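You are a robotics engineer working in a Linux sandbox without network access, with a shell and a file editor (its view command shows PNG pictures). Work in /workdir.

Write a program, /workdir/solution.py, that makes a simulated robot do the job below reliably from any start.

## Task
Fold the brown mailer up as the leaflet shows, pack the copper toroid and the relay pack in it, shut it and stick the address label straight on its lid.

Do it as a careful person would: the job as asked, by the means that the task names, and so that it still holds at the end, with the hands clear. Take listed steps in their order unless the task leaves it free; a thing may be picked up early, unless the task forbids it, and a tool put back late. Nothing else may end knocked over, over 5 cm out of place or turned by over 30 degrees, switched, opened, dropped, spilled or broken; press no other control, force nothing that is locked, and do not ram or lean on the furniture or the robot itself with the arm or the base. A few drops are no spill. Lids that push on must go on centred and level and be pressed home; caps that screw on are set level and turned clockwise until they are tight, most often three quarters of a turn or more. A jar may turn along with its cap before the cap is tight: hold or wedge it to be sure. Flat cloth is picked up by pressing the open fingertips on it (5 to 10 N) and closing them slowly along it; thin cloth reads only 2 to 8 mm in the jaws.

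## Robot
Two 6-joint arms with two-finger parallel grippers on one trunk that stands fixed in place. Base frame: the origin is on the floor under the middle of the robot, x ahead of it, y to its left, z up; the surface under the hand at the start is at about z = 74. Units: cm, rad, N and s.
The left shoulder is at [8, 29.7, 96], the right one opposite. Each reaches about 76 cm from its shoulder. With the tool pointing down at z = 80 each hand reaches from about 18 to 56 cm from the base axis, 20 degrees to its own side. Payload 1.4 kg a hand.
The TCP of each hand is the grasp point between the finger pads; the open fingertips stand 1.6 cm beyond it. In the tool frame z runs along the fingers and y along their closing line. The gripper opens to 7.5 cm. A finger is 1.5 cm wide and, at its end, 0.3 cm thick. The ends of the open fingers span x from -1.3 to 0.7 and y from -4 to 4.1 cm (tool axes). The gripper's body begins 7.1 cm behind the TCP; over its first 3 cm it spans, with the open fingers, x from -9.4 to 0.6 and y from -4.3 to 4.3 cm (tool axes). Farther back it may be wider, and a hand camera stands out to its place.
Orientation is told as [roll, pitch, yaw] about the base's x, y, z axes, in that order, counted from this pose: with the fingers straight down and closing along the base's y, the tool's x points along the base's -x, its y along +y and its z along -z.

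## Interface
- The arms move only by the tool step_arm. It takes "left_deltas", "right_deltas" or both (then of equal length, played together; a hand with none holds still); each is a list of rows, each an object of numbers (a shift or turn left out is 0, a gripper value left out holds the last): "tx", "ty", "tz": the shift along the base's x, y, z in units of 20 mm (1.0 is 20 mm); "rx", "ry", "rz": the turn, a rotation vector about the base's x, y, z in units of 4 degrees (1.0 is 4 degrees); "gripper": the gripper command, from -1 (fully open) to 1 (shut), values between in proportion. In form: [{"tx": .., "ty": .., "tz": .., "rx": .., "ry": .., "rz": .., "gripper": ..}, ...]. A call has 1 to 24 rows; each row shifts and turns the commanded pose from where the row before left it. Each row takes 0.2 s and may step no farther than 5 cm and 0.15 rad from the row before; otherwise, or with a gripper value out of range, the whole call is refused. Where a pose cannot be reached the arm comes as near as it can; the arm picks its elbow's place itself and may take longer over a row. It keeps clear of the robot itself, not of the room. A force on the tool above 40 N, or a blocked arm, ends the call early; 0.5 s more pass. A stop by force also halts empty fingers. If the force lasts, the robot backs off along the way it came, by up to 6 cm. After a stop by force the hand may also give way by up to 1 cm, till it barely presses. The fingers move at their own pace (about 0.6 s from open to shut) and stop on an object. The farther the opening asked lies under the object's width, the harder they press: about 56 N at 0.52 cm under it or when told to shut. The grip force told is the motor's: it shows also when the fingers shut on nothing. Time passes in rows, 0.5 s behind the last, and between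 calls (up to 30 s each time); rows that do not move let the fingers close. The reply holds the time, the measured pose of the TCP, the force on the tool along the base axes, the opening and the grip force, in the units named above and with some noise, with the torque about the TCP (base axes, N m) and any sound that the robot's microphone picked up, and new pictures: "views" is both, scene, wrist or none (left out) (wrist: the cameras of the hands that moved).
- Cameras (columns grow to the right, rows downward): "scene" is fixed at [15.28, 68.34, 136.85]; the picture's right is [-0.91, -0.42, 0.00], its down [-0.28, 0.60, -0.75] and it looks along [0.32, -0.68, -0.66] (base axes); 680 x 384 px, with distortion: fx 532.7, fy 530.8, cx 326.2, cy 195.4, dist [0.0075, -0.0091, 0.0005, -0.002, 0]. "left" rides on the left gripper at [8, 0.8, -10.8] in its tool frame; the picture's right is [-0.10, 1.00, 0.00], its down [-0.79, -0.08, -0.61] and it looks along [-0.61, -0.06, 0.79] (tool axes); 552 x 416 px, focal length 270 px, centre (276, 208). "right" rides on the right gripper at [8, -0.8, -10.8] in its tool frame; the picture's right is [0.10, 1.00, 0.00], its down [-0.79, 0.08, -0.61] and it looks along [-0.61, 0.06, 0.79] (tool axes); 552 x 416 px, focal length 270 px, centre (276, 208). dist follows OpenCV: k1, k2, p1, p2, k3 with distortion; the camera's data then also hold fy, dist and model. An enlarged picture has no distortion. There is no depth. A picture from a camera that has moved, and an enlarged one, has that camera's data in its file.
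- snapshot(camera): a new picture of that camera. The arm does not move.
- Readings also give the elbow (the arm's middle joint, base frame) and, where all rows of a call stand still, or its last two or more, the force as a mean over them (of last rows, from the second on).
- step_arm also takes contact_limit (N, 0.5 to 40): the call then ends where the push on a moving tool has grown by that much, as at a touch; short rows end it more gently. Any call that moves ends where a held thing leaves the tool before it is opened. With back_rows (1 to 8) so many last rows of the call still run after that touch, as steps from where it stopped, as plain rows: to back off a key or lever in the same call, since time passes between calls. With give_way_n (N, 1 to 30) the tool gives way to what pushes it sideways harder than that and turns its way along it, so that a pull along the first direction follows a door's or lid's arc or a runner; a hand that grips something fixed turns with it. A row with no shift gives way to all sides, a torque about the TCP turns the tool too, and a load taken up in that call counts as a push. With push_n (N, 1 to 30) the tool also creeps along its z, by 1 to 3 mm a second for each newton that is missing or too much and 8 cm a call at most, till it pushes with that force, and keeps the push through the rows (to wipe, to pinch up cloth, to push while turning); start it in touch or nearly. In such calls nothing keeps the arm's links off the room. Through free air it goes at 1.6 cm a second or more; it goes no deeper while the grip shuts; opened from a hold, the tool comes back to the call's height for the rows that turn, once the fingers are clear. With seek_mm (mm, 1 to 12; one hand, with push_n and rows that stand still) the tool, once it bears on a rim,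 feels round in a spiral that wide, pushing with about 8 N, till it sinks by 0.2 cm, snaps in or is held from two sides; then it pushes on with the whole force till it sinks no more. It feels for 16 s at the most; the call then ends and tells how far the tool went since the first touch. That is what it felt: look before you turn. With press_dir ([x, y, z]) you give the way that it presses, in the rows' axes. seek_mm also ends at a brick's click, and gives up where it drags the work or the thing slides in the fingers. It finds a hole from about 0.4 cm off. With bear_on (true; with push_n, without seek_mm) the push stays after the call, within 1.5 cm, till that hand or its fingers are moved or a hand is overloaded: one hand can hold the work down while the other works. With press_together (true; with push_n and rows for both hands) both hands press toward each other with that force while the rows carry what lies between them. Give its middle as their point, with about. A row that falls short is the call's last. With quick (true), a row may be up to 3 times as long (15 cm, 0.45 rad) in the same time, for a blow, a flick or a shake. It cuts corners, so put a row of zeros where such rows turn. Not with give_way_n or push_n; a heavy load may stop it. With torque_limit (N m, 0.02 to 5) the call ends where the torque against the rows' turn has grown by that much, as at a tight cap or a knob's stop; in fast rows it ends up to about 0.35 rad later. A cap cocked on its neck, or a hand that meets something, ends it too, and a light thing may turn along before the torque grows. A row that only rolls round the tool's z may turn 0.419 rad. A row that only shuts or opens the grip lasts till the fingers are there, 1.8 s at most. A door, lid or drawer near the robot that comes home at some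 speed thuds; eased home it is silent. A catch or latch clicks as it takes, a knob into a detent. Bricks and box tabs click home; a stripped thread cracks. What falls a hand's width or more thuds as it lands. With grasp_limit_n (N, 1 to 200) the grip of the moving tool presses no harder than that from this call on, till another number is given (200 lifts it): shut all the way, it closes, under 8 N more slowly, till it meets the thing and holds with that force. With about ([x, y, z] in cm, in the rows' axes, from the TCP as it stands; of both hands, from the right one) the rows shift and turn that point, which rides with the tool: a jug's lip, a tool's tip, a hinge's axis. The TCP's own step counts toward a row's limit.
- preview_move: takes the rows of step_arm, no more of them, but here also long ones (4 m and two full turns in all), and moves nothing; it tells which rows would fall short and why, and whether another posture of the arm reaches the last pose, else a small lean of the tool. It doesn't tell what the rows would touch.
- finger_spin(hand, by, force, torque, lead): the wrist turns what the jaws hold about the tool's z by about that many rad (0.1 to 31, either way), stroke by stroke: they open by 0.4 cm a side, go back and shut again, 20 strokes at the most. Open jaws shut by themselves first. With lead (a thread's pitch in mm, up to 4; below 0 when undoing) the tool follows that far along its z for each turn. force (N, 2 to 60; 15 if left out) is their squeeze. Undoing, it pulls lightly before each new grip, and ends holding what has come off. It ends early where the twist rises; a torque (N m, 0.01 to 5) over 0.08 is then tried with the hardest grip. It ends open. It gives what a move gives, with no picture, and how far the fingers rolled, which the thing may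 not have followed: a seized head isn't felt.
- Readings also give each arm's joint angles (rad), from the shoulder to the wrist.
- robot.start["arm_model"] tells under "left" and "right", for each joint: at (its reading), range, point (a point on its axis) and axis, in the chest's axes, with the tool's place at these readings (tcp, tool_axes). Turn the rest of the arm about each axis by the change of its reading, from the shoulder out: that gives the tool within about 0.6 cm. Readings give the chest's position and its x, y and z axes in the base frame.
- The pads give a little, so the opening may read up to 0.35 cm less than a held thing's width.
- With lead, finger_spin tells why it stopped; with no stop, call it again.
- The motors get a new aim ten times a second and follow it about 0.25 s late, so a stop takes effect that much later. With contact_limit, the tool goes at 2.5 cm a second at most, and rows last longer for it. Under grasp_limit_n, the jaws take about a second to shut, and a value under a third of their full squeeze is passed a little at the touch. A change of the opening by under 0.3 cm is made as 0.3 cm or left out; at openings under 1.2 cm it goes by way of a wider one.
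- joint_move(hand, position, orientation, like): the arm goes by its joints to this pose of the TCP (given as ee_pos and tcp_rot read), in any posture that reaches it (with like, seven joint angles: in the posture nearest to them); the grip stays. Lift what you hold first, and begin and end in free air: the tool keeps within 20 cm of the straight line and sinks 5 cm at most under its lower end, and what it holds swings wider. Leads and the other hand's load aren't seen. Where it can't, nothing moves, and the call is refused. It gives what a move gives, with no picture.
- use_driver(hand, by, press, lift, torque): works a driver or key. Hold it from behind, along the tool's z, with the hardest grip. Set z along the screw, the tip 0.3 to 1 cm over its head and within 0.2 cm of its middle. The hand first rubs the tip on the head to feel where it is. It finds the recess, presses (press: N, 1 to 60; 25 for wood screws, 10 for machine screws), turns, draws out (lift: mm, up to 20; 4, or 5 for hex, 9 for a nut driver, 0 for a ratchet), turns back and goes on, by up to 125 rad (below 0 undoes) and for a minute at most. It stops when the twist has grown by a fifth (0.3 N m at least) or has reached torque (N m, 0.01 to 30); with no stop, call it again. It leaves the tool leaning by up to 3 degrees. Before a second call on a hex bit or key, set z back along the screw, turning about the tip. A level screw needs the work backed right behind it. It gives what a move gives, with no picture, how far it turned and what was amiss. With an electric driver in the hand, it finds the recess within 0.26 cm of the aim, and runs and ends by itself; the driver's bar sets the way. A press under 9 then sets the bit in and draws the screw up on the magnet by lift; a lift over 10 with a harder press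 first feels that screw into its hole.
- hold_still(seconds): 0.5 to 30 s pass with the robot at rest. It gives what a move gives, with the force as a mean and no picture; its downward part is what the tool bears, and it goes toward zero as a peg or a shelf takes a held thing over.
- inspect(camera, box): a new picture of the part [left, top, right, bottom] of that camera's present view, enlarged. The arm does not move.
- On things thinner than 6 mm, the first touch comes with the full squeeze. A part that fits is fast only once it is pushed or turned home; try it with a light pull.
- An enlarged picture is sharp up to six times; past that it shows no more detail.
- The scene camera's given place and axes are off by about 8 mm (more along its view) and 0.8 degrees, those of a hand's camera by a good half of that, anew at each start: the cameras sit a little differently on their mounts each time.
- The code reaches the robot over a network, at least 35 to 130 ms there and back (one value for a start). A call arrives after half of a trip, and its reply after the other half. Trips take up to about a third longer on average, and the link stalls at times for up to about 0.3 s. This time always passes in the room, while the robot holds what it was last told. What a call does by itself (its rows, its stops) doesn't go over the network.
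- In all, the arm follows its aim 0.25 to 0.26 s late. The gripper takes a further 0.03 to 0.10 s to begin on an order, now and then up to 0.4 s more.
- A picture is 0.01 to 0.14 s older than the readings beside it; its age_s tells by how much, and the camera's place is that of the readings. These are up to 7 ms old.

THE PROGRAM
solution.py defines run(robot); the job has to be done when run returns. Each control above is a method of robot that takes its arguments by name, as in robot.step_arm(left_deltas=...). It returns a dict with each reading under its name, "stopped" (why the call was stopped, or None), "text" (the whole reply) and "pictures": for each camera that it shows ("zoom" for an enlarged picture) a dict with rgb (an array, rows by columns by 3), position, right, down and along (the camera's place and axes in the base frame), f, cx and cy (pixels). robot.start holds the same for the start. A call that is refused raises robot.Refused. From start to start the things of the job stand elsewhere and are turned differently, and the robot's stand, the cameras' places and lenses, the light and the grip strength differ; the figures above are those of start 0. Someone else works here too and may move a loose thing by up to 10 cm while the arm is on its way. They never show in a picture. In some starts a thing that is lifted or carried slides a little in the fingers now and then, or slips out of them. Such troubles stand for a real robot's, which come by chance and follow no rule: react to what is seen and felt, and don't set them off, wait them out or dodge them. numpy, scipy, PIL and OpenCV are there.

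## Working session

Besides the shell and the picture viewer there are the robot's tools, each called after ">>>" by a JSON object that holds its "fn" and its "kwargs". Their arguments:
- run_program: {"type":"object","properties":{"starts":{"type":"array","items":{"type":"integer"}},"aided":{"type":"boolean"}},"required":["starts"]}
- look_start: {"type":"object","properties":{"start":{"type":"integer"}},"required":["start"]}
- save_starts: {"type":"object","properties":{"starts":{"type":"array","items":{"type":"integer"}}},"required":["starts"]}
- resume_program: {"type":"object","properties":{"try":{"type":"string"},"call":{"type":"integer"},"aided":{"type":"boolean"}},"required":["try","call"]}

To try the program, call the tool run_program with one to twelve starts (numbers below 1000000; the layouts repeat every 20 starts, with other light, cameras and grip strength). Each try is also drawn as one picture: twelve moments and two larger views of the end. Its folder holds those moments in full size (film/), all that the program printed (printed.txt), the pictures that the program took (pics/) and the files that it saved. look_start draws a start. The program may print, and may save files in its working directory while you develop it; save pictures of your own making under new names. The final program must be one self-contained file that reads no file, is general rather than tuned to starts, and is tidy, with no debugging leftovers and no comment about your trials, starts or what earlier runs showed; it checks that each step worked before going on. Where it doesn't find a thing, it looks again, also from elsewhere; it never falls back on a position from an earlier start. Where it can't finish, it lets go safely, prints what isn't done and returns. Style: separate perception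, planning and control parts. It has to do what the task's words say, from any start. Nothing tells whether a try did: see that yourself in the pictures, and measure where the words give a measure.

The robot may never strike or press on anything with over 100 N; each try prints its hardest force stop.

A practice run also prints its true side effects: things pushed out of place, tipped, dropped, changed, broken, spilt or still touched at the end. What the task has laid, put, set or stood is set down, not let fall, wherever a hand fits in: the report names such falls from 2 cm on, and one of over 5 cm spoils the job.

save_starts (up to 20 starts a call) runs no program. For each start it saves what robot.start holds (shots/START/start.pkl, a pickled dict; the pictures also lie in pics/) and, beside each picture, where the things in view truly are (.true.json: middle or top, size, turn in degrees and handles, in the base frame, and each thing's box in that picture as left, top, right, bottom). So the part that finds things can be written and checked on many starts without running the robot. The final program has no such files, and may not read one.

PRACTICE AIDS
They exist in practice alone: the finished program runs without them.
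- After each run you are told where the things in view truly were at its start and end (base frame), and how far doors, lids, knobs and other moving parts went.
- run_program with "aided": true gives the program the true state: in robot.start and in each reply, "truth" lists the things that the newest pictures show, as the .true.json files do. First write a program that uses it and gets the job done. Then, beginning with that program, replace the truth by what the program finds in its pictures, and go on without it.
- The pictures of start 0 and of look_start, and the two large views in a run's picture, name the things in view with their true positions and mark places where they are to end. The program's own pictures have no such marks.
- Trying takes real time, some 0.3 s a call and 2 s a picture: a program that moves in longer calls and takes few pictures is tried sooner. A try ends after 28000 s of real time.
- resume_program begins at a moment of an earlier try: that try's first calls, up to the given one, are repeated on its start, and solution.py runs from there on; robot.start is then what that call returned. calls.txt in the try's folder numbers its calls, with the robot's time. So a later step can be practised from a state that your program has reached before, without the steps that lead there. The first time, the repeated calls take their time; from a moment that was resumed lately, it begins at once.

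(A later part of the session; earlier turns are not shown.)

>>> {"fn": "resume_program", "kwargs": {"try": "098_start14", "call": 397, "aided": true}}

```text
start 14: the program ran to its end; ended at 749 s after 19 calls; force stops 0; side effects: none; picture: runs/108_start14/film.png
truly, at the start (base frame, cm): brown mailer middle [38.2, 2.4, 74.1], turned -85.0 degrees; copper toroid middle [48.5, 26.3, 74.8], turned 20.0 degrees; brown mailer inside top [38.6, 2.4, 74.3], turned -85.0 degrees; relay pack middle [32.5, 27.2, 74.8], turned -124.0 degrees; address label middle [57.9, -29.0, 81.6], turned -109.0 degrees; brown mailer left wall top middle [36.9, 17.1, 74.1], turned to -0.0 degrees (shut 90.0, open 0.0); brown mailer left inner wall middle [36.7, 20.1, 74.1], turned to -0.0 degrees (shut 90.0, open 0.0); brown mailer left outer wall middle [37.2, 14.0, 74.1], turned to -0.0 degrees (shut 90.0, open 0.0); brown mailer right front ear middle [32.0, -8.7, 74.1], turned to -0.0 degrees (shut 90.0, open 0.0); brown mailer left front ear middle [30.2, 12.1, 74.1], turned to -0.0 degrees (shut 90.0, open 0.0); brown mailer front wall middle [31.0, 1.7, 74.1], turned to 0.0 degrees (shut 90.0, open 0.0); brown mailer left back ear middle [44.5, 13.4, 74.1], turned to 0.0 degrees (shut 90.0, open 0.0); brown mailer right outer wall middle [39.3, -9.2, 74.1], turned to -0.0 degrees (shut 90.0, open 0.0); brown mailer right wall top middle [39.5, -12.4, 74.1], turned to -0.0 degrees (shut 90.0, open 0.0); brown mailer right inner wall middle [39.8, -15.4, 74.1], turned to -0.0 degrees (shut 90.0, open 0.0); brown mailer left lid wing middle [51.8, 13.3, 74.1], turned to 0.0 degrees (shut 90.0, open 0.0)
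truly, at the end (base frame, cm): copper toroid middle [48.5, 26.3, 74.8], turned 20.0 degrees; relay pack middle [32.5, 27.2, 74.8], turned -124.0 degrees; address label middle [57.9, -29.0, 81.6], turned -109.0 degrees; brown mailer left front ear middle [37.6, 5.4, 76.8], turned to 89.4 degrees (shut 90.0, open 0.0); brown mailer left wall top middle [40.2, 5.0, 79.8], turned to 82.1 degrees (shut 90.0, open 0.0); brown mailer lid middle [39.1, -3.4, 79.5], turned to 91.5 degrees (shut 90.0, open 0.0); brown mailer left lid wing middle [40.2, 4.2, 77.5], turned to 88.9 degrees (shut 90.0, open 0.0); brown mailer left inner wall middle [40.1, 4.7, 77.1], turned to 97.1 degrees (shut 90.0, open 0.0); brown mailer left outer wall middle [40.2, 5.4, 77.0], turned to 89.5 degrees (shut 90.0, open 0.0); brown mailer front wall middle [34.5, -2.8, 76.9], turned to 89.1 degrees (shut 90.0, open 0.0); brown mailer tuck flap middle [34.8, -2.8, 76.9], turned to 88.0 degrees (shut 90.0, open 0.0); brown mailer right wall top middle [37.9, -11.9, 79.8], turned to 80.7 degrees (shut 90.0, open 0.0); brown mailer right lid wing middle [38.2, -11.1, 77.5], turned to 88.9 degrees (shut 90.0, open 0.0); brown mailer back wall middle [43.5, -4.0, 77.0], turned to 91.4 degrees (shut 90.0, open 0.0); brown mailer right inner wall middle [38.0, -11.5, 77.1], turned to 98.4 degrees (shut 90.0, open 0.0); brown mailer right outer wall middle [37.9, -12.2, 77.0], turned to 89.6 degrees (shut 90.0, open 0.0)
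truly, parts that move: brown mailer left wall top turns from 90 (shut) to 0 (open) degrees: -0 at the start, -0 to 82.1 on the way, 82.1 at the end; brown mailer left inner wall turns from 90 (shut) to 0 (open) degrees: -0 at the start, -0 to 97.1 on the way, 97.1 at the end; brown mailer left outer wall turns from 90 (shut) to 0 (open) degrees: -0 at the start, -0 to 89.5 on the way, 89.5 at the end; brown mailer right front ear turns from 90 (shut) to 0 (open) degrees: -0 at the start, -0 to 89.4 on the way, 89.4 at the end; brown mailer left front ear turns from 90 (shut) to 0 (open) degrees: -0 at the start, -0 to 89.4 on the way, 89.4 at the end; brown mailer front wall turns from 90 (shut) to 0 (open) degrees: 0 at the start, 0 to 89.6 on the way, 89.1 at the end; brown mailer left back ear turns from 90 (shut) to 0 (open) degrees: 0 at the start, 0 to 0 on the way, 0 at the end; brown mailer right outer wall turns from 90 (shut) to 0 (open) degrees: -0 at the start, -0 to 89.6 on the way, 89.6 at the end
1 look n 4 box 38.90 -3.07 -98.0 true [39.0, -3.1, 74.1] -98.0 0 back=89/88 front=89/88 lfe=89/89 li=97/97 lo=89/88 lt=82/82 lg=88/89 lid=-1/0 rt=80/80 rg=88/88 tuck=60/59 t 697.8
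2 look n 89 box 39.09 -2.99 -97.8 true [39.2, -3.2, 74.1] -98.0 0 back=89/88 front=89/89 lfe=89/89 li=97/97 lo=89/88 lt=82/82 lg=88/89 lid=-1/0 ri=98/98 rg=88/88 tuck=60/60 t 700.9
     lag [ 0.33  0.06 -0.17] tip [ 0.34  1.37 12.1 ] w 4.49 1.0 clicks 0
3 wedged [39.2, -3.2, 74.1] -98.0 0 bw=91 fw=89 lfe=89 liw=97 llw=88 low=89 lwt=82 lid=12 rlw=88 rwt=80 tf=105
     lag [ 0.16  0.17 -0.08] tip [ 0.37 -1.23  9.5 ] w 4.38 2.2 clicks 0
4 leaned [39.2, -3.1, 74.1] -98.0 0 bw=91 fw=89 lfe=89 liw=97 llw=88 low=89 lwt=82 lid=40 rlw=88 rwt=80 tf=112
     lag [ 0.29  0.03 -0.01] tip [ 0.22 -1.99  7.1 ] w 3.89 3.8 clicks 0
5 led [39.6, -2.9, 74.1] -98.0 0 bw=91 fw=89 lfe=89 llw=88 lwt=82 lid=66 riw=98 rlw=88 row=89 rwt=80 tf=113
     lag [-0.64  0.18  0.53] tip [ 1.2  -3.82  5.73] w 6.38 0.3 clicks 0
6 pressed [39.1, -3.4, 74.1] -98.0 0 bw=91 fw=89 lfe=89 llw=88 lwt=82 lid=91 riw=98 rlw=88 row=89 rwt=80 tf=88
7 shut [39.1, -3.4, 74.1] -98.0 0 bw=91 fw=89 lfe=89 liw=97 llw=88 low=89 lwt=82 lid=91 rlw=88 rwt=80 tf=88
CHECKPOINT shut call 416
```

View /workdir/runs/108_start14/film.png

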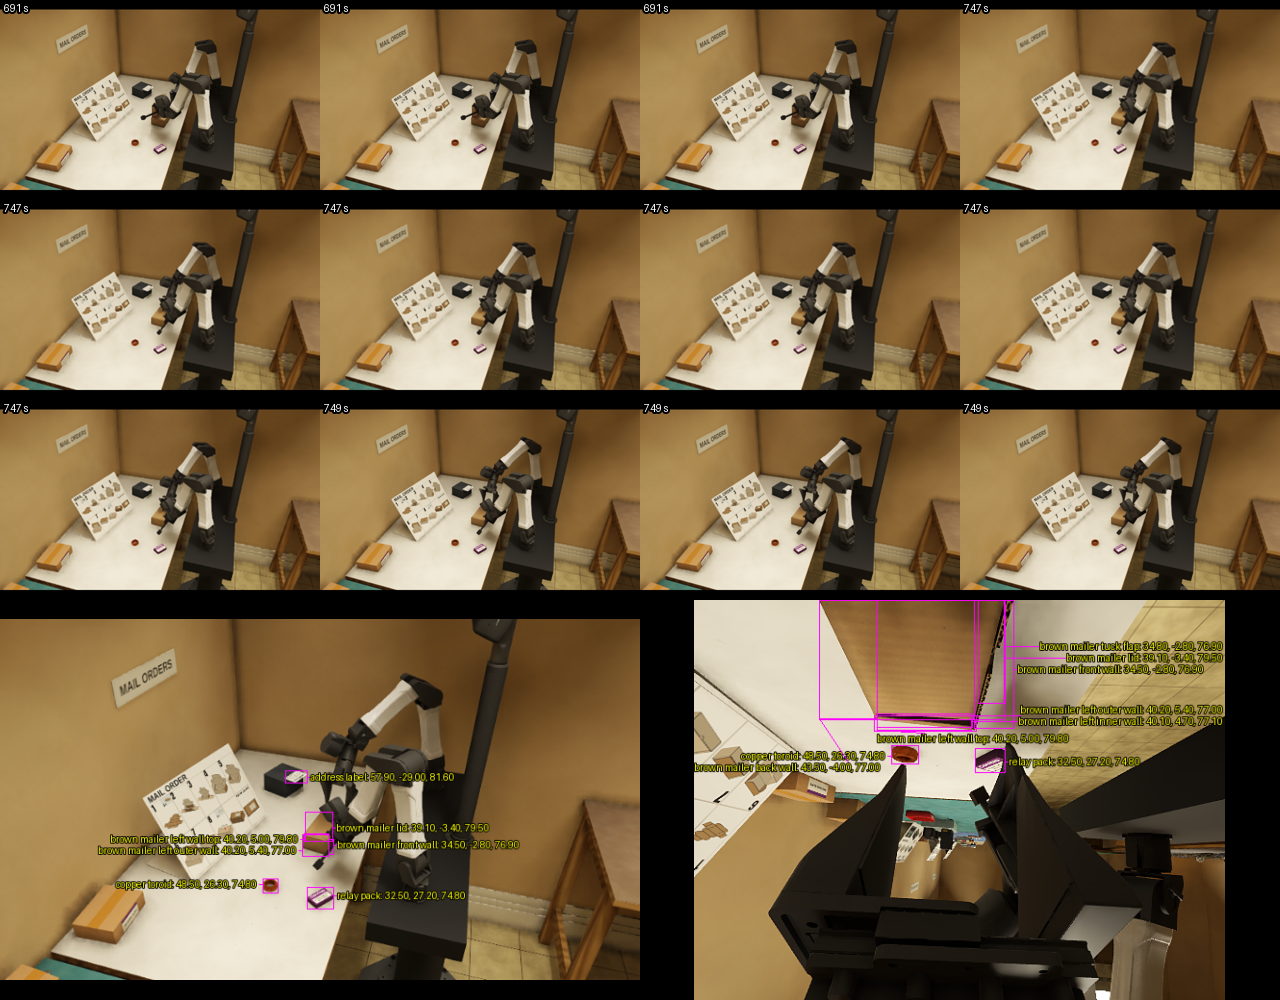

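```bash
cd /workdir; cat src/00_head.py src/10_mailer.py
```

```text
"""Folds a roll-end mailer, packs it, shuts it and labels it. Units: cm, rad, N, s."""
import math
import re

import cv2
import numpy as np
from scipy.optimize import least_squares
from scipy.spatial import cKDTree
from scipy.spatial.transform import Rotation

# ---------------------------------------------------------------- geometry

X, Y, Z = np.eye(3)
TOOL_DOWN = np.diag([-1.0, 1.0, -1.0])
TABLE_Z = 74.0
TIP = 1.6  # the fingertips stand this far beyond the TCP
HANDS = ("left", "right")
OTHER = {"left": "right", "right": "left"}
rad, deg = np.radians, np.degrees


class Trouble(Exception):
    """A step did not work out."""


def vec(*values):
    return np.array(values, float)


def unit(v):
    v = np.asarray(v, float)
    return v / np.linalg.norm(v)


def rot(rotvec):
    """Rotation matrix of a rotation vector."""
    return cv2.Rodrigues(np.asarray(rotvec, float))[0]


def rotvec(matrix):
    return Rotation.from_matrix(matrix).as_rotvec()


def pose(position=(0, 0, 0), rotation=np.eye(3)):
    """Homogeneous transform."""
    t = np.eye(4)
    t[:3, :3] = rotation
    t[:3, 3] = position
    return t


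def inv(t):
    return pose(-t[:3, :3].T @ t[:3, 3], t[:3, :3].T)


def apply(t, points):
    return np.asarray(points, float) @ t[:3, :3].T + t[:3, 3]


def turn_about(point, turn):
    """Transform that turns by a rotation vector about a point."""
    r = rot(turn)
    return pose(point - r @ point, r)


def blend(a, b, share):
    """The pose that lies a share of the way from a to b."""
    turn = rotvec(b[:3, :3] @ a[:3, :3].T)
    return pose(a[:3, 3] + share * (b[:3, 3] - a[:3, 3]), rot(share * turn) @ a[:3, :3])


def gap(a, b):
    """Distance and angle between two poses."""
    return np.linalg.norm(a[:3, 3] - b[:3, 3]), np.linalg.norm(rotvec(a[:3, :3] @ b[:3, :3].T))


def wrap(angle):
    return (angle + math.pi) % (2 * math.pi) - math.pi


def inside_polygon(polygon, points):
    a, b = polygon[:, :2], np.roll(polygon[:, :2], -1, 0)
    x, y = points[:, :1], points[:, 1:2]
    crossing = (b[:, 0] - a[:, 0]) * (y - a[:, 1]) / (b[:, 1] - a[:, 1] + 1e-12) + a[:, 0]
    return np.sum(((a[:, 1] > y) != (b[:, 1] > y)) & (x < crossing), 1) % 2 == 1


def aimed(up, camera):
    """Tool axes with the wrist toward `up` from the fingertips and the camera's side toward `camera`."""
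    along = -unit(up)
    side = unit(camera - along * (camera @ along))
    return np.c_[side, np.cross(along, side), along]


def placed(axes, point, own):
    """The tool pose with these axes that puts a point of the tool frame on a given point."""
    return pose(point - axes @ np.asarray(own, float), axes)


def heading(angle):
    return vec(math.cos(angle), math.sin(angle), 0)


def read_pose(reply, hand):
    angles = Rotation.from_euler("xyz", reply[hand + "_tcp_rot"])
    return pose(reply[hand + "_ee_pos"], angles.as_matrix() @ TOOL_DOWN)


class Kinematics:
    """Forward and inverse kinematics of one arm, in the base frame."""

    JOINTS = [0, 1, 3, 4, 5, 6]
    STIFFNESS = vec(80, 80, 80, 10, 10, 10) * 100  # N cm / rad
    FLEX = 0.14  # share of a joint's give that its reading does not show
    LONGEST_LEAD = 9.5  # with its command farther off, an arm counts as blocked

    def __init__(self, start, hand):
        model = start["arm_model"][hand]
        chest = pose(start["chest position"], np.array(start["chest axes"]).T)
        pick = lambda key: np.array(model[key], float)[self.JOINTS]
        self.hand = hand
        self.rest = pick("at")
        self.limits = pick("range")
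        self.points = apply(chest, pick("point"))
        self.axes = np.array([unit(chest[:3, :3] @ a) for a in pick("axis")])
        tool = Rotation.from_matrix(np.array(model["tool_axes"]).T).as_matrix()
        self.tool = chest @ pose(model["tcp"], tool)

    def angles(self, reply):
        return np.array(reply[self.hand + "_joint angles"])[self.JOINTS]

    def chain(self, q):
        """Tool pose, and a point and the axis of each joint."""
        t, points, axes = np.eye(4), [], []
        for point, axis, turn in zip(self.points, self.axes, q - self.rest):
            points.append(apply(t, point))
            axes.append(t[:3, :3] @ axis)
            t = t @ turn_about(point, axis * turn)
        return t @ self.tool, np.array(points), np.array(axes)

    def jacobian(self, q):
        tool, points, axes = self.chain(q)
        return tool, np.vstack([np.cross(axes, tool[:3, 3] - points).T, axes.T])

    def solve(self, target, seed, steps=30):
        """Joint angles nearest to the target within the limits, and the miss in cm."""
        q = np.array(seed, float)
        weight = vec(1, 1, 1, 15, 15, 15)
        for _ in range(steps):
            tool, jac = self.jacobian(q)
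            miss = weight * np.r_[target[:3, 3] - tool[:3, 3], rotvec(target[:3, :3] @ tool[:3, :3].T)]
            if np.linalg.norm(miss) < 0.01:
                break
            jac = jac * weight[:, None]
            step = np.linalg.solve(jac.T @ jac + 0.5 * np.eye(6), jac.T @ miss)
            step *= min(1.0, 0.5 / np.abs(step).max())
            q = np.clip(q + step, *self.limits.T)
        return q, np.linalg.norm(miss)

    def lead(self, q, force, at=(0, 0, TIP)):
        """How far the soft joints' commands must lie beyond q for the fingertips to push with a force."""
        tool, points, axes = self.chain(q)
        levers = np.cross(axes, apply(tool, at) - points)
        lead = levers @ force / self.STIFFNESS * (1 + self.FLEX)
        return lead * min(1.0, self.LONGEST_LEAD / (np.linalg.norm(lead @ levers) + 1e-9))
# ---------------------------------------------------------------- the mailer's shape
# Its frame: origin under the middle of the base, x to the right, y to the back, z up.

CARD = 0.15
HALF_LENGTH, HALF_WIDTH, HEIGHT = 8.83, 4.55, 5.62
SIDES = {"left": -1, "right": 1}


def _mirrored(half):
    return half + [(-u, v) for u, v in reversed(half)]


def _panels():
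    """name: (parent, point on the hinge, hinge axis, outline when flat)."""
    notch = [(1.1 * math.cos(a), -10.2 + 1.1 * math.sin(a)) for a in rad([0, 25, 50, 77])]
    tuck = [(5.07 + 2.2 * math.cos(a), 21.82 + 2.2 * math.sin(a)) for a in rad([0, 22.5, 45, 67.5, 90])]
    panels = {
        "base": (None, (0, 0), X, _mirrored([(8.83, -4.55), (8.83, 4.55)])),
        "front": ("base", (0, -4.55), -X, _mirrored(notch[::-1] + [(8.6, -10.2), (8.6, -4.55)])),
        "back": ("base", (0, 4.55), X, _mirrored([(8.6, 4.55), (8.6, 10.17)])),
        "lid": ("back", (0, 10.17), X, _mirrored([(7.8, 10.17), (7.8, 18.98)])),
        "tuck": ("lid", (0, 18.88), X, _mirrored([(7.27, 18.88)] + tuck)),
    }
    ear = [(8.5, 4.9), (12.25, 4.9), (12.66, 5.3), (12.66, 8.39), (10.2, 9.85), (8.5, 9.97)]
    wing = [(7.7, 10.45), (8.6, 10.6), (9.6, 11.08), (10.64, 11.92), (11.6, 13.0), (12.44, 14.2), (12.44, 16.62),
            (7.7, 18.42)]
    for side, s in SIDES.items():
        def add(name, parent, outline, hinge):
            points = [(s * u, v) for u, v in outline]
            panels[side + " " + name] = (parent, (s * hinge, 0), -s * Y, points[::s])
        add("outer", "base", [(8.83, -4.72), (14.52, -4.72), (14.52, 4.72), (8.83, 4.72)], 8.83)
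        add("top", side + " outer", [(14.44, -4.3), (15.11, -4.3), (15.11, 4.3), (14.44, 4.3)], 14.44)
        add("inner", side + " top", [(15.11, -4.28), (20.58, -4.02), (20.58, 4.02), (15.11, 4.28)], 15.11)
        add("back ear", "back", ear, 8.5)
        add("front ear", "front", [(u, -v) for u, v in reversed(ear)], 8.5)
        add("wing", "lid", wing, 7.7)
    return {name: (parent, vec(*hinge, CARD / 2), axis, np.array([(u, v, CARD / 2) for u, v in outline]))
            for name, (parent, hinge, axis, outline) in panels.items()}


PANELS = _panels()
PANEL_NAMES = list(PANELS)
HINGES = PANEL_NAMES[1:]


def tilted(angle):
    """The mailer's pose when it is tilted about its back edge."""
    return turn_about(HALF_WIDTH * Y, -angle * X)


def panel_poses(angles):
    """For each panel, the transform from the flat blank to its place at these hinge angles and this tilt."""
    poses = {"base": tilted(angles.get("tilt", 0.0))}
    for name in HINGES:
        parent, point, axis, _ = PANELS[name]
        angle = angles.get(name, 0.0)
        poses[name] = poses[parent] @ turn_about(point, axis * angle) if angle else poses[parent]
    return poses


def family(name):
    """A panel and all that hang on it."""
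    return [name] + [member for child in HINGES if PANELS[child][0] == name for member in family(child)]


def _scatter(outline, spacing=0.8):
    edge = [a + (b - a) * share for a, b in zip(outline, np.roll(outline, -1, 0))
            for share in np.arange(0, 1, spacing / np.linalg.norm(b - a))]
    low, high = outline.min(0), outline.max(0)
    grid = np.array([(u, v, low[2]) for u in np.arange(low[0], high[0], spacing) for v in np.arange(low[1], high[1], spacing)])
    return np.vstack([edge, grid[inside_polygon(outline, grid)]])


PANEL_POINTS = {name: _scatter(panel[3]) for name, panel in PANELS.items()}


def mailer_points(angles, names=PANEL_NAMES):
    """Points all over the named panels at these hinge angles."""
    poses = panel_poses(angles)
    return np.vstack([apply(poses[name], PANEL_POINTS[name]) for name in names])


def lies_flat(spot, angles):
    """Whether this spot of the blank still lies on the table."""
    poses, point = panel_poses(angles), vec(*spot, CARD / 2)[None]
    return any(inside_polygon(PANELS[name][3], point)[0] and apply(poses[name], point)[0, 2] < 0.6 for name in PANELS)


def slope(angles, name):
    """How far a panel has turned from the table."""
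    return 0.0 if name == "base" else angles[name] + slope(angles, PANELS[name][0])
```

```bash
cd /workdir
cat src/20_belief.py src/30_reach.py src/32_routes.py
```

```text
# ---------------------------------------------------------------- perception: cameras and estimation


class Picture:
    """An undistorted picture with its pinhole model and the pose that the robot reads for it."""

    def __init__(self, data, source):
        self.source = source
        self.f, self.centre = data["f"], vec(data["cx"] - 0.5, data["cy"] - 0.5)
        self.rgb = np.ascontiguousarray(data["rgb"])
        if np.any(data.get("dist", 0)):
            matrix = lambda fy: np.array([[self.f, 0, self.centre[0]], [0, fy, self.centre[1]], [0, 0, 1]])
            self.rgb = cv2.undistort(self.rgb, matrix(data["fy"]), np.array(data["dist"]), None, matrix(self.f))
        axes = np.array([data["right"], data["down"], data["along"]]).T
        self.read = pose(data["position"], Rotation.from_matrix(axes).as_matrix())
        self.pose = self.read
        self.size = vec(*self.rgb.shape[1::-1])
        self.smooth = cv2.GaussianBlur(self.rgb.astype(np.float32), (0, 0), 0.7) + 4
        self.warmth = 1 - self.smooth[..., 2] / self.smooth[..., 0]

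    def project(self, points):
        local = apply(inv(self.pose), points)
        return local[..., :2] / np.maximum(local[..., 2:], 1e-3) * self.f + self.centre

    def rays(self, pixels):
        flat = (np.asarray(pixels, float) - self.centre) / self.f
        return np.concatenate([flat, np.ones_like(flat[..., :1])], -1) @ self.pose[:3, :3].T

    def on_level(self, pixels, height):
        """Where the rays of these pixels meet a level plane."""
        rays = self.rays(pixels)
        return self.pose[:3, 3] + rays * (height - self.pose[2, 3]) / rays[..., 2:]

    def gradients(self, points, normals):
        """How the pixel of each point moves along its normal as the point moves in the room."""
        local = apply(inv(self.pose), points)
        along = -np.sum(normals * local[:, :2], 1) / local[:, 2]
        return (np.c_[normals, along] * self.f / local[:, 2:]) @ self.pose[:3, :3].T


def sample(image, pixels, border=0.0):
    pixels = pixels.astype(np.float32)
    return cv2.remap(image, pixels[..., 0], pixels[..., 1], cv2.INTER_LINEAR, borderValue=[border] * 3)


def twisted(t, twist):
    """A pose shifted, and turned about its own origin, along the base's axes."""
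    return pose(t[:3, 3] + twist[:3], rot(twist[3:]) @ t[:3, :3])


def gravity_torques(tool, points, axes):
    """Rough torque (N m) that the links' weight puts on each joint."""
    centres = [points[0], (points[1] + points[2]) / 2, (points[2] + points[3]) / 2, points[4], points[5],
               apply(tool, [-4.4, 0, -10])]
    weights = vec(0, 1.4, 1.0, 0.45, 0.4, 0.7) * 0.0981
    return vec(*[np.cross(weights[j:] @ (np.array(centres[j:]) - points[j]), -Z) @ axes[j] for j in range(6)])


def error_basis(kinematics, q, drive):
    """Twists of the true tool against the read one, a column for each unknown of unit variance:
    joint offsets, the tool's seat, sag, play (drive: each joint's last direction) and the arm's footing."""
    tool, points, axes = kinematics.chain(q)
    joints = np.vstack([np.cross(axes, tool[:3, 3] - points).T, axes.T]) * rad(1)
    seat = np.kron(np.diag([0.4, rad(1.5)]), tool[:3, :3])
    sag = joints * gravity_torques(tool, points, axes) * vec(0, 0.1, 0.1, 1, 1, 0)
    shift = np.eye(6, 3) * 0.3
    lean = np.vstack([np.cross(np.eye(3), tool[:3, 3] - points[0]).T, np.eye(3)]) * rad(0.6)
    return np.hstack([joints * 1.5, seat, sag[:, 1:5], joints * drive * 0.15, shift, lean])


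class Belief:
    """Gaussian estimate of both arms' errors, the scene camera's error and the mailer's state."""

    SIZES = {"left": 28, "right": 28, "left jitter": 6, "right jitter": 6, "scene": 6, "box": 6,
             "hinges": len(HINGES)}
    JITTER = np.r_[[0.06] * 3, [rad(0.17)] * 3]

    def __init__(self):
        ends = np.cumsum(list(self.SIZES.values()))
        self.part = {name: np.arange(end - size, end) for (name, size), end in zip(self.SIZES.items(), ends)}
        self.mean = np.zeros(ends[-1])
        self.cov = np.eye(ends[-1])
        self.reset("scene", 0, np.r_[[0.9] * 3, [rad(0.8)] * 3])
        for hand in HANDS:
            self.hand_moved(hand)

    def reset(self, part, mean, sigma):
        index = self.part[part] if isinstance(part, str) else np.atleast_1d(part)
        self.mean[index] = mean
        self.cov[index, :] = self.cov[:, index] = 0
        self.cov[index, index] = np.square(sigma)

    def loosen(self, part, sigma):
        index = self.part[part] if isinstance(part, str) else np.atleast_1d(part)
        self.cov[index, index] += np.square(sigma)

    def hand_moved(self, hand):
        self.reset(hand + " jitter", 0, self.JITTER)

    def hinge(self, name):
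        return self.part["hinges"][HINGES.index(name)]

    def set_flat(self, position, yaw, sigma):
        self.reset("box", np.r_[position[:2], TABLE_Z, 0, 0, yaw], [sigma, sigma, 0.02, 1e-3, 1e-3, sigma / 15])
        self.reset("hinges", 0, 2e-3)

    def expect(self, name, angle, sigma):
        self.reset(self.hinge(name), rad(angle), rad(sigma))

    @property
    def box(self):
        state = self.mean[self.part["box"]]
        return pose(state[:3], rot(np.r_[state[3:5], 0]) @ rot(Z * state[5]))

    @property
    def angles(self):
        return dict(zip(HINGES, self.mean[self.part["hinges"]]))

    def arm_error(self, hand, basis):
        return basis @ self.mean[self.part[hand]] + self.mean[self.part[hand + " jitter"]]

    def place_camera(self, picture):
        """Sets the picture's true pose; returns its twist's Jacobian and the point that it turns about."""
        jacobian = np.zeros((6, len(self.mean)))
        if picture.source == "scene":
            picture.pose = twisted(picture.read, self.mean[self.part["scene"]])
            jacobian[:, self.part["scene"]] = np.eye(6)
            return jacobian, picture.pose[:3, 3]
        tool = twisted(picture.tool, self.arm_error(picture.source, picture.basis))
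        picture.pose = tool @ picture.mount
        jacobian[:, self.part[picture.source]] = picture.basis
        jacobian[:, self.part[picture.source + " jitter"]] = np.eye(6)
        return jacobian, tool[:3, 3]

    def copy(self):
        other = Belief()
        other.mean, other.cov = self.mean.copy(), self.cov.copy()
        return other


class Outline:
    """Points along the edges of the mailer's panels."""

    def __init__(self, spacing=0.4):
        points, outward, panel = [], [], []
        for index, (_, _, _, corners) in enumerate(PANELS.values()):
            for a, b in zip(corners, np.roll(corners, -1, 0)):
                count = max(1, int(np.linalg.norm(b - a) / spacing))
                points += [a + (b - a) * (i + 0.5) / count for i in range(count)]
                outward += [np.cross(unit(b - a), Z)] * count
                panel += [index] * count
        self.points, self.outward, self.panel = np.array(points), np.array(outward), np.array(panel)
        self.carries = np.zeros((len(PANELS), len(HINGES)))
        for index, name in enumerate(PANEL_NAMES):
            while name != "base":
                self.carries[index, HINGES.index(name)] = 1
                name = PANELS[name][0]

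    @staticmethod
    def first_hit(poses, eye, targets):
        """Share of the way from the eye to each target at which a panel is met first (inf for none)."""
        nearest = np.full(len(targets), np.inf)
        for t, (_, _, _, corners) in zip(poses, PANELS.values()):
            back = inv(t)
            start, way = apply(back, eye), (targets - eye) @ back[:3, :3].T
            share = (CARD / 2 - start[2]) / np.where(np.abs(way[:, 2]) < 1e-9, 1e-9, way[:, 2])
            hit = (share > 0) & inside_polygon(corners, start + share[:, None] * way)
            nearest = np.where(hit, np.minimum(nearest, share), nearest)
        return nearest

    def placed(self, belief):
        box = belief.box
        local = panel_poses(belief.angles)
        poses = np.array([box @ local[name] for name in PANEL_NAMES])
        own = poses[self.panel]
        points = np.einsum("nij,nj->ni", own[:, :3, :3], self.points) + own[:, :3, 3]
        return poses, points, np.einsum("nij,nj->ni", own[:, :3, :3], self.outward), own[:, :3, 2]

    def jacobian(self, belief, poses, chosen, points, gradients):
        """Rows for residuals with these gradients, over the mailer's part of the state."""
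        rows = np.zeros((len(points), len(belief.mean)))
        rows[:, belief.part["box"]] = np.c_[gradients, np.cross(points - poses[0, :3, 3], gradients)]
        for j, name in enumerate(HINGES):
            _, pivot, axis, _ = PANELS[name]
            t = poses[j + 1]
            lever = np.cross(points - apply(t, pivot), gradients) @ (t[:3, :3] @ axis)
            rows[:, belief.hinge(name)] = lever * self.carries[self.panel[chosen], j]
        return rows


OUTLINE = Outline()


def silhouette_matches(picture, poses, points, outward, faces, reach):
    """Pairs the mailer's silhouette with steps from card to a paler ground in the picture."""
    eye = picture.pose[:3, 3]
    pixels = picture.project(points)
    tangents = picture.project(points + 0.05 * np.cross(faces, outward)) - pixels
    normals = tangents[:, ::-1] * [1, -1] / (np.linalg.norm(tangents, axis=1, keepdims=True) + 1e-9)
    normals *= np.sign(np.sum(normals * (picture.project(points + 0.05 * outward) - pixels), 1))[:, None]
    chosen = np.flatnonzero(np.all((pixels > 3) & (pixels < picture.size - 4), 1))
    scale = picture.f / np.linalg.norm(points - eye, axis=1)
    for beyond in (0.1, 0.5):
        probes = eye + picture.rays(pixels[chosen] + normals[chosen] * beyond * scale[chosen, None])
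        chosen = chosen[np.isinf(Outline.first_hit(poses, eye, probes))]
    if len(chosen) < 3:
        return chosen[:0], np.zeros((0, 2)), np.zeros((0, 2))
    pixels, normals = pixels[chosen], normals[chosen]
    steps = np.arange(-reach - 2, reach + 2.1, 0.5)
    lines = pixels[:, None] + normals[:, None] * steps[None, :, None]
    warmth = sample(picture.warmth, lines, np.nan)
    dark = sample(cv2.dilate((picture.smooth.max(2) < 75).astype(np.float32), np.ones((5, 5))), lines, 1.0) > 0
    drop = np.nan_to_num(warmth[:, :-4] - warmth[:, 4:]) * ~(dark[:, :-4] | dark[:, 4:]) * (warmth[:, 4:] < 0.3)
    steps, rows = steps[2:-2], np.arange(len(chosen))
    best = np.clip(np.argmax(drop * np.exp(-0.5 * (steps / reach) ** 2), 1), 2, len(steps) - 3)
    near = np.maximum(np.stack([drop[rows, best + k] for k in range(-2, 3)], 1), 0)
    offsets = steps[best] + 0.5 * (near @ np.arange(-2, 3)) / (near.sum(1) + 1e-9)
    good = (drop[rows, best] > 0.07) & ~dark[:, dark.shape[1] // 2]
    return chosen[good], normals[good], (pixels + normals * offsets[:, None])[good]


def fit_mailer(belief, pictures, reaches=(30, 20, 12, 8, 5, 3, 3)):
    """Updates the belief from these pictures; returns the number of edge points that agree."""
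    prior, precision = belief.mean.copy(), np.linalg.inv(belief.cov)
    for reach in reaches:
        poses, points, outward, faces = OUTLINE.placed(belief)
        rows, misses = [], []
        for picture in pictures:
            camera, pivot = belief.place_camera(picture)
            chosen, normals, targets = silhouette_matches(picture, poses, points, outward, faces, reach)
            gradients = picture.gradients(points[chosen], normals)
            rows.append(OUTLINE.jacobian(belief, poses, chosen, points[chosen], gradients)
                        - np.c_[gradients, np.cross(points[chosen] - pivot, gradients)] @ camera)
            misses.append(np.sum((targets - picture.project(points[chosen])) * normals, 1))
        rows, misses = np.vstack(rows), np.concatenate(misses)
        step, sigma = np.zeros_like(prior), max(reach / 4, 0.8)
        for width in (reach / 2, reach / 4, reach / 5, reach / 5):
            weights = 1 / (1 + ((misses - rows @ step) / width) ** 2) / sigma ** 2
            information = precision + rows.T @ (rows * weights[:, None])
            step = np.linalg.solve(information, rows.T @ (weights * misses) + precision @ (prior - belief.mean))
        belief.mean = belief.mean + step
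    belief.cov = np.linalg.inv(information)
    for picture in pictures:
        belief.place_camera(picture)
    return int(np.sum(np.abs(misses - rows @ step) < 1))


def find_fingertips(picture, mount):
    """The camera's mount, shifted so that the open fingertips lie where the picture shows them."""
    corners = np.array([[0.55, s * 3.87, TIP - 0.02] for s in (-1, 1)])
    picture.pose = mount
    bright = picture.smooth.max(2)
    found = []
    for pixel in picture.project(corners):
        radius = 0.085 * picture.f
        left, top = np.maximum(pixel - radius, 0).astype(int)
        patch = bright[top:int(pixel[1] + radius), left:int(pixel[0] + radius)]
        level = (np.percentile(patch, 3) + np.percentile(patch, 60)) / 2
        _, labels = cv2.connectedComponents((patch < level).astype(np.uint8))
        counts = np.bincount(labels[-1])[1:]
        if not counts.any():
            return None
        rows, columns = np.nonzero(labels == 1 + np.argmax(counts))
        end = rows < rows.min() + 0.005 * picture.f
        found.append(vec(left + columns[end].mean(), top + rows.min() - 0.5))

    def misses(shift):
        picture.pose = pose(shift) @ mount
        return np.r_[(picture.project(corners) - found).ravel(), shift]

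    fit = least_squares(misses, np.zeros(3))
    return pose(fit.x) @ mount if np.linalg.norm(fit.x) < 1.5 and np.abs(fit.fun[:4]).max() < 0.015 * picture.f else None
# ---------------------------------------------------------------- planning: what the arms can reach

WRIST = vec(-4.4, 0, -16.62)  # where the last two joints' axes meet, in the tool frame


def _between(a, b, count):
    return [np.asarray(a) + (np.asarray(b) - np.asarray(a)) * share for share in np.linspace(0, 1, count)]


def finger_section(back):
    """A finger's extent along the tool's x, and its thickness, so far behind its tip."""
    return -0.55 - 0.87 * back, 0.6, np.interp(back, [0, 2.6, 7], [0.28, 0.65, 2.1])


def _finger_balls():
    balls = []
    for back in (0.3, 1.1, 2.1, 3.3, 4.7, 6.2, 7.7):
        low, high, thickness = finger_section(back)
        radius = max(thickness / 2, 0.3)
        balls += [(x, thickness / 2, TIP - back, radius)
                  for x in np.linspace(low + radius, high - radius, 2 + int((high - low) / 2.2))]
    balls.append((-8.6, 1.1, -6.3, 1.15))
    return np.vstack([np.array(balls) * [1, side, 1, 1] for side in (-1, 1)])


# Balls that cover a hand with shut fingers (x, y, z in the tool frame, and radius); the fingers' come first.
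FINGER_BALLS = len(_finger_balls())
HAND_BALLS = np.vstack(
    [_finger_balls()] + [(x, y, -8.2, 1.0) for x in (-8.6, -5.9, -3.2, -0.4) for y in (-3.5, -1.2, 1.2, 3.5)]
    + [(-4.4, 0, -12.5, 3.3), (*WRIST, 4.0)] + _between((1.5, 0, -11.7, 0.9), (8.7, 0, -11.7, 1.7), 4))
JAW_SIDES = np.sign(HAND_BALLS[:, 1]) * (np.arange(len(HAND_BALLS)) < FINGER_BALLS)


class Postures:
    """Closed-form joint angles of one arm for an array of tool poses, and balls that cover the arm."""

    UPPER, FORE, FORE_SKEW, LINK = 26.4, 25.22, rad(13.76), 7.39

    def __init__(self, kinematics, tools, widths=0.0):
        side = -SIDES[kinematics.hand]
        column, shoulder_z = kinematics.points[0], kinematics.points[1, 2]
        axes, origin = tools[..., :3, :3], tools[..., :3, 3]
        wrist = origin + axes @ WRIST
        away = (wrist - column) * [1, 1, 0]
        distance = np.linalg.norm(away, axis=-1)
        out = away / distance[..., None]
        across = np.cross(Z, out)
        dot = lambda a, b: np.sum(a * b, -1)
        in_plane = lambda angle: out * np.sin(angle)[..., None] + Z * np.cos(angle)[..., None]
        along = axes[..., 2]
        dip = (np.arctan2(dot(along, out), along[..., 2]) + rad(80)) % rad(360) - rad(80)
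        link, knuckle = in_plane(dip), in_plane(dip + rad(90))
        r, z = distance - self.LINK * np.sin(dip) - 2.0, wrist[..., 2] - self.LINK * np.cos(dip) - shoulder_z
        bend = np.arccos(np.clip((r ** 2 + z ** 2 - self.UPPER ** 2 - self.FORE ** 2) / (2 * self.UPPER * self.FORE), -1, 1))
        lift = np.arctan2(r, z) - np.arctan2(self.FORE * np.sin(bend), self.UPPER + self.FORE * np.cos(bend))
        elbow = bend + self.FORE_SKEW
        spin = np.arctan2(-side * dot(axes[..., 0], np.cross(along, knuckle)), dot(axes[..., 0], knuckle))
        self.q = np.stack([-side * np.arctan2(out[..., 1], out[..., 0]), lift, elbow, dip - lift - elbow,
                           np.arccos(np.clip(-side * dot(along, across), -1, 1)), spin], -1)
        low, high = kinematics.limits.T
        self.margin = np.minimum(np.minimum(self.q - low, high - self.q).min(-1), bend - rad(33))

        fourth, fore = wrist - self.LINK * link, in_plane(lift + bend)
        arm = (_between(fourth - 24 * fore, fourth - 5 * fore, 6) + [fourth - 1.1 * across, fourth + 1.1 * across]
               + _between(fourth + 2 * link - 5.2 * knuckle, wrist - 6.2 * knuckle, 3))
        own = HAND_BALLS[:, :3] + (np.asarray(widths)[..., None] / 2 * JAW_SIDES)[..., None] * Y
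        hand = origin[..., None, :] + own @ np.swapaxes(axes, -1, -2)
        self.centres = np.concatenate([hand, np.stack(arm, -2)], -2)
        self.radii = np.r_[HAND_BALLS[:, 3], [3.0] * 6, [4.3] * 2, [3.7] * 3]


def clearance(a, b, radii):
    """Least distance between two sets of balls; leading axes broadcast."""
    apart = np.linalg.norm(a[..., :, None, :] - b[..., None, :, :], axis=-1)
    return (apart - radii[:, None] - radii[None, :]).min((-1, -2))


TIP_CORNERS = np.array([(x, y, TIP) for x in (-0.55, 0.6) for y in (-0.28, 0.28)])
ARM_GAP = 1.5


def tip_corner(axes, direction):
    """The corner of the shut fingertips that lies farthest along a direction."""
    return TIP_CORNERS[np.argmax(TIP_CORNERS @ axes.T @ direction)]


class Block:
    """An obstacle: a box with a pose and half sizes."""

    def __init__(self, place, half):
        self.place, self.half = place, np.asarray(half, float)

    def distance(self, points):
        beyond = np.abs(apply(inv(self.place), points)) - self.half
        return np.linalg.norm(np.maximum(beyond, 0), axis=-1) + np.minimum(beyond.max(-1), 0)


class Room:
    """What the arms have to keep clear of."""

    BEAM = Block(pose((0, 0, 81)), (16.6, 43, 5.3))

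    def __init__(self, kinematics, belief):
        self.kinematics, self.belief, self.things = kinematics, belief, {}

    def postures(self, hand, tools, widths=0.0):
        return Postures(self.kinematics[hand], np.asarray(tools), widths)

    def commanded(self, hand, steps):
        """The postures that the motors are sent to for these steps: off by the arm's errors, and farther in a push."""
        arm, tools = self.kinematics[hand], []
        for step, q in zip(steps, self.postures(hand, [step.target for step in steps]).q):
            tool = step.target if step.force is None else arm.chain(q + arm.lead(q, step.force, step.at))[0]
            tools.append(twisted(tool, -self.belief.arm_error(hand, error_basis(arm, q, 0))))
        return self.postures(hand, tools, [step.width or 0 for step in steps])

    def body_leeway(self, hand, postures):
        """For each posture, how far (cm) it stays from the robot's body and from the joints' limits."""
        centres, radii, own = postures.centres, postures.radii, slice(len(HAND_BALLS))
        column = np.linalg.norm((centres[..., own, :] - self.kinematics[hand].points[0])[..., :2], axis=-1)
        return np.minimum.reduce([(self.BEAM.distance(centres) - radii).min(-1), (column - radii[own] - 8).min(-1),
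                                  deg(postures.margin) / 5])

    def leeway(self, hand, postures, card=None):
        """The same, with the table, the things on it and these points of card counted in."""
        centres, radii, body = postures.centres, postures.radii, slice(FINGER_BALLS, None)
        gaps = [self.body_leeway(hand, postures), (centres[..., body, 2] - radii[body] - TABLE_Z).min(-1)]
        gaps += [(block.distance(centres) - radii).min(-1) for block in self.things.values()]
        if card is not None and len(card):
            gaps.append((cKDTree(card).query(centres, distance_upper_bound=9)[0] - radii).min(-1))
        return np.minimum.reduce(gaps)

    def allows(self, hand, stroke, card):
        """Whether a hand can go through these steps."""
        postures = self.postures(hand, [step.target for step in stroke], [step.width or 0 for step in stroke])
        return self.leeway(hand, postures, card).min() > 0.4 and self.body_leeway(hand, self.commanded(hand, stroke)).min() > 0.4
def rest_pose(hand, height=94.0):
    """A place for a hand that has nothing to do."""
    side = -SIDES[hand]
    return pose((36, 30 * side, height), aimed(Z - 0.2 * X, -X + 0.3 * side * Y))


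def sweep(room, start, end, stride, turn):
    """Tool poses of both hands on the way between two sets of joint angles, in steps of a given size."""
    poses = lambda share: {hand: room.kinematics[hand].chain(start[hand] + share * (end[hand] - start[hand]))[0]
                           for hand in HANDS}
    coarse = [poses(share) for share in np.linspace(0, 1, 5)]
    steps = np.array([gap(a[hand], b[hand]) for a, b in zip(coarse, coarse[1:]) for hand in HANDS]) / [stride, turn]
    count = max(1, math.ceil(4 * steps.max()))
    return [poses((i + 1) / count) for i in range(count)]


def lifted(room, hand, tool, height):
    """Joint angles with the fingertips at least so high, as nearly over the given pose as the arm can."""
    rise = max(0.0, height - apply(tool, [0, 0, TIP])[2])
    inward = unit((room.kinematics[hand].points[0] - tool[:3, 3]) * [1, 1, 0])
    tilts = [turn_about(tool[:3, 3], np.cross(Z, inward) * rad(tilt)) @ tool for tilt in (0, 10, 20, 30, 40)]
    postures = room.postures(hand, [raised(option, rise) for option in tilts])
    return postures.q[np.argmax(postures.margin > rad(4))]


def plan_route(room, now, targets, widths, card):
    """Joint angles for both hands from their present poses to the targets, clear of everything."""
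    goals = {**now, **targets}
    start, end = ({hand: room.postures(hand, tools[hand]).q for hand in HANDS} for tools in (now, goals))
    rests = {hand: room.postures(hand, rest_pose(hand)).q for hand in HANDS}
    top = max([card[:, 2].max()] + [TABLE_Z + 2]) + 2.5

    def candidates():
        yield [start, end]
        for height in (top, top + 4, top + 9):
            up, over = ({hand: lifted(room, hand, tools[hand], height) if hand in targets else start[hand]
                         for hand in HANDS} for tools in (now, goals))
            yield [start, up, end]
            yield [start, over, end]
            yield [start, up, over, end]
            for hand in targets if len(targets) == 2 else ():
                yield [start, up, {**up, hand: over[hand]}, over, end]
            yield [start, up, {**up, **{hand: rests[hand] for hand in targets}}, over, end]

    def leeways(tools):
        postures = {hand: room.postures(hand, [stage[hand] for stage in tools], widths[hand]) for hand in HANDS}
        apart = clearance(postures["left"].centres, postures["right"].centres, postures["left"].radii)
        return np.array([room.leeway(hand, postures[hand], card) for hand in targets] + [apart - 0.5])

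    needed = np.minimum(leeways([now, goals]).min(1) - 0.15, 1.5)
    best = (-np.inf, None)
    for route in candidates():
        tools = [stage for a, b in zip(route, route[1:]) for stage in sweep(room, a, b, 2.0, 0.15)]
        spare = (leeways(tools).min(1) - needed).min()
        if spare >= 0:
            return route
        best = max(best, (spare, route), key=lambda pair: pair[0])
    if best[0] < -1.0:
        raise Trouble("no clear way for the hands")
    return best[1]


def standing_card(frame, states, without=()):
    """Points of the panels that stand clear of the table, for each of these sets of hinge angles."""
    points = np.vstack([mailer_points(angles, [name for name in PANEL_NAMES if name not in without]) for angles in states])
    return apply(frame, points[points[:, 2] > 0.6])


def choose_hold(room, hand, frame, holds, stroke, states):
    """The first of these holds that leaves room for the other hand's stroke and for the panels it moves, or None."""
    tools, touched = np.array([hold.tool for hold in holds]), holds[0].touched
    level = [{**state, "tilt": 0.0} for state in states]
    postures = room.postures(hand, frame @ np.stack([tools, [hold.approach for hold in holds]], 1), holds[0].width)
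    fit = room.leeway(hand, postures, standing_card(frame, [level[0], level[-1]], touched)).min(1) > 0.6
    fit &= room.leeway(hand, room.postures(hand, frame @ tools), standing_card(frame, level, touched)) > 0.6
    fit &= room.leeway(hand, room.postures(hand, frame @ tilted(max(state.get("tilt", 0) for state in states)) @ tools)) > 0.6
    worker = room.commanded(OTHER[hand], [step.within(frame) for step in stroke])
    for index in np.flatnonzero(fit):
        if clearance(postures.centres[index, :, None], worker.centres, worker.radii).min() > ARM_GAP:
            pushing = room.commanded(hand, [Step(holds[index].tool, force=holds[index].force).within(frame)])
            if room.body_leeway(hand, pushing).min() > 0.4 and clearance(pushing.centres, worker.centres, worker.radii).min() > ARM_GAP:
                return holds[index]
    return None
```

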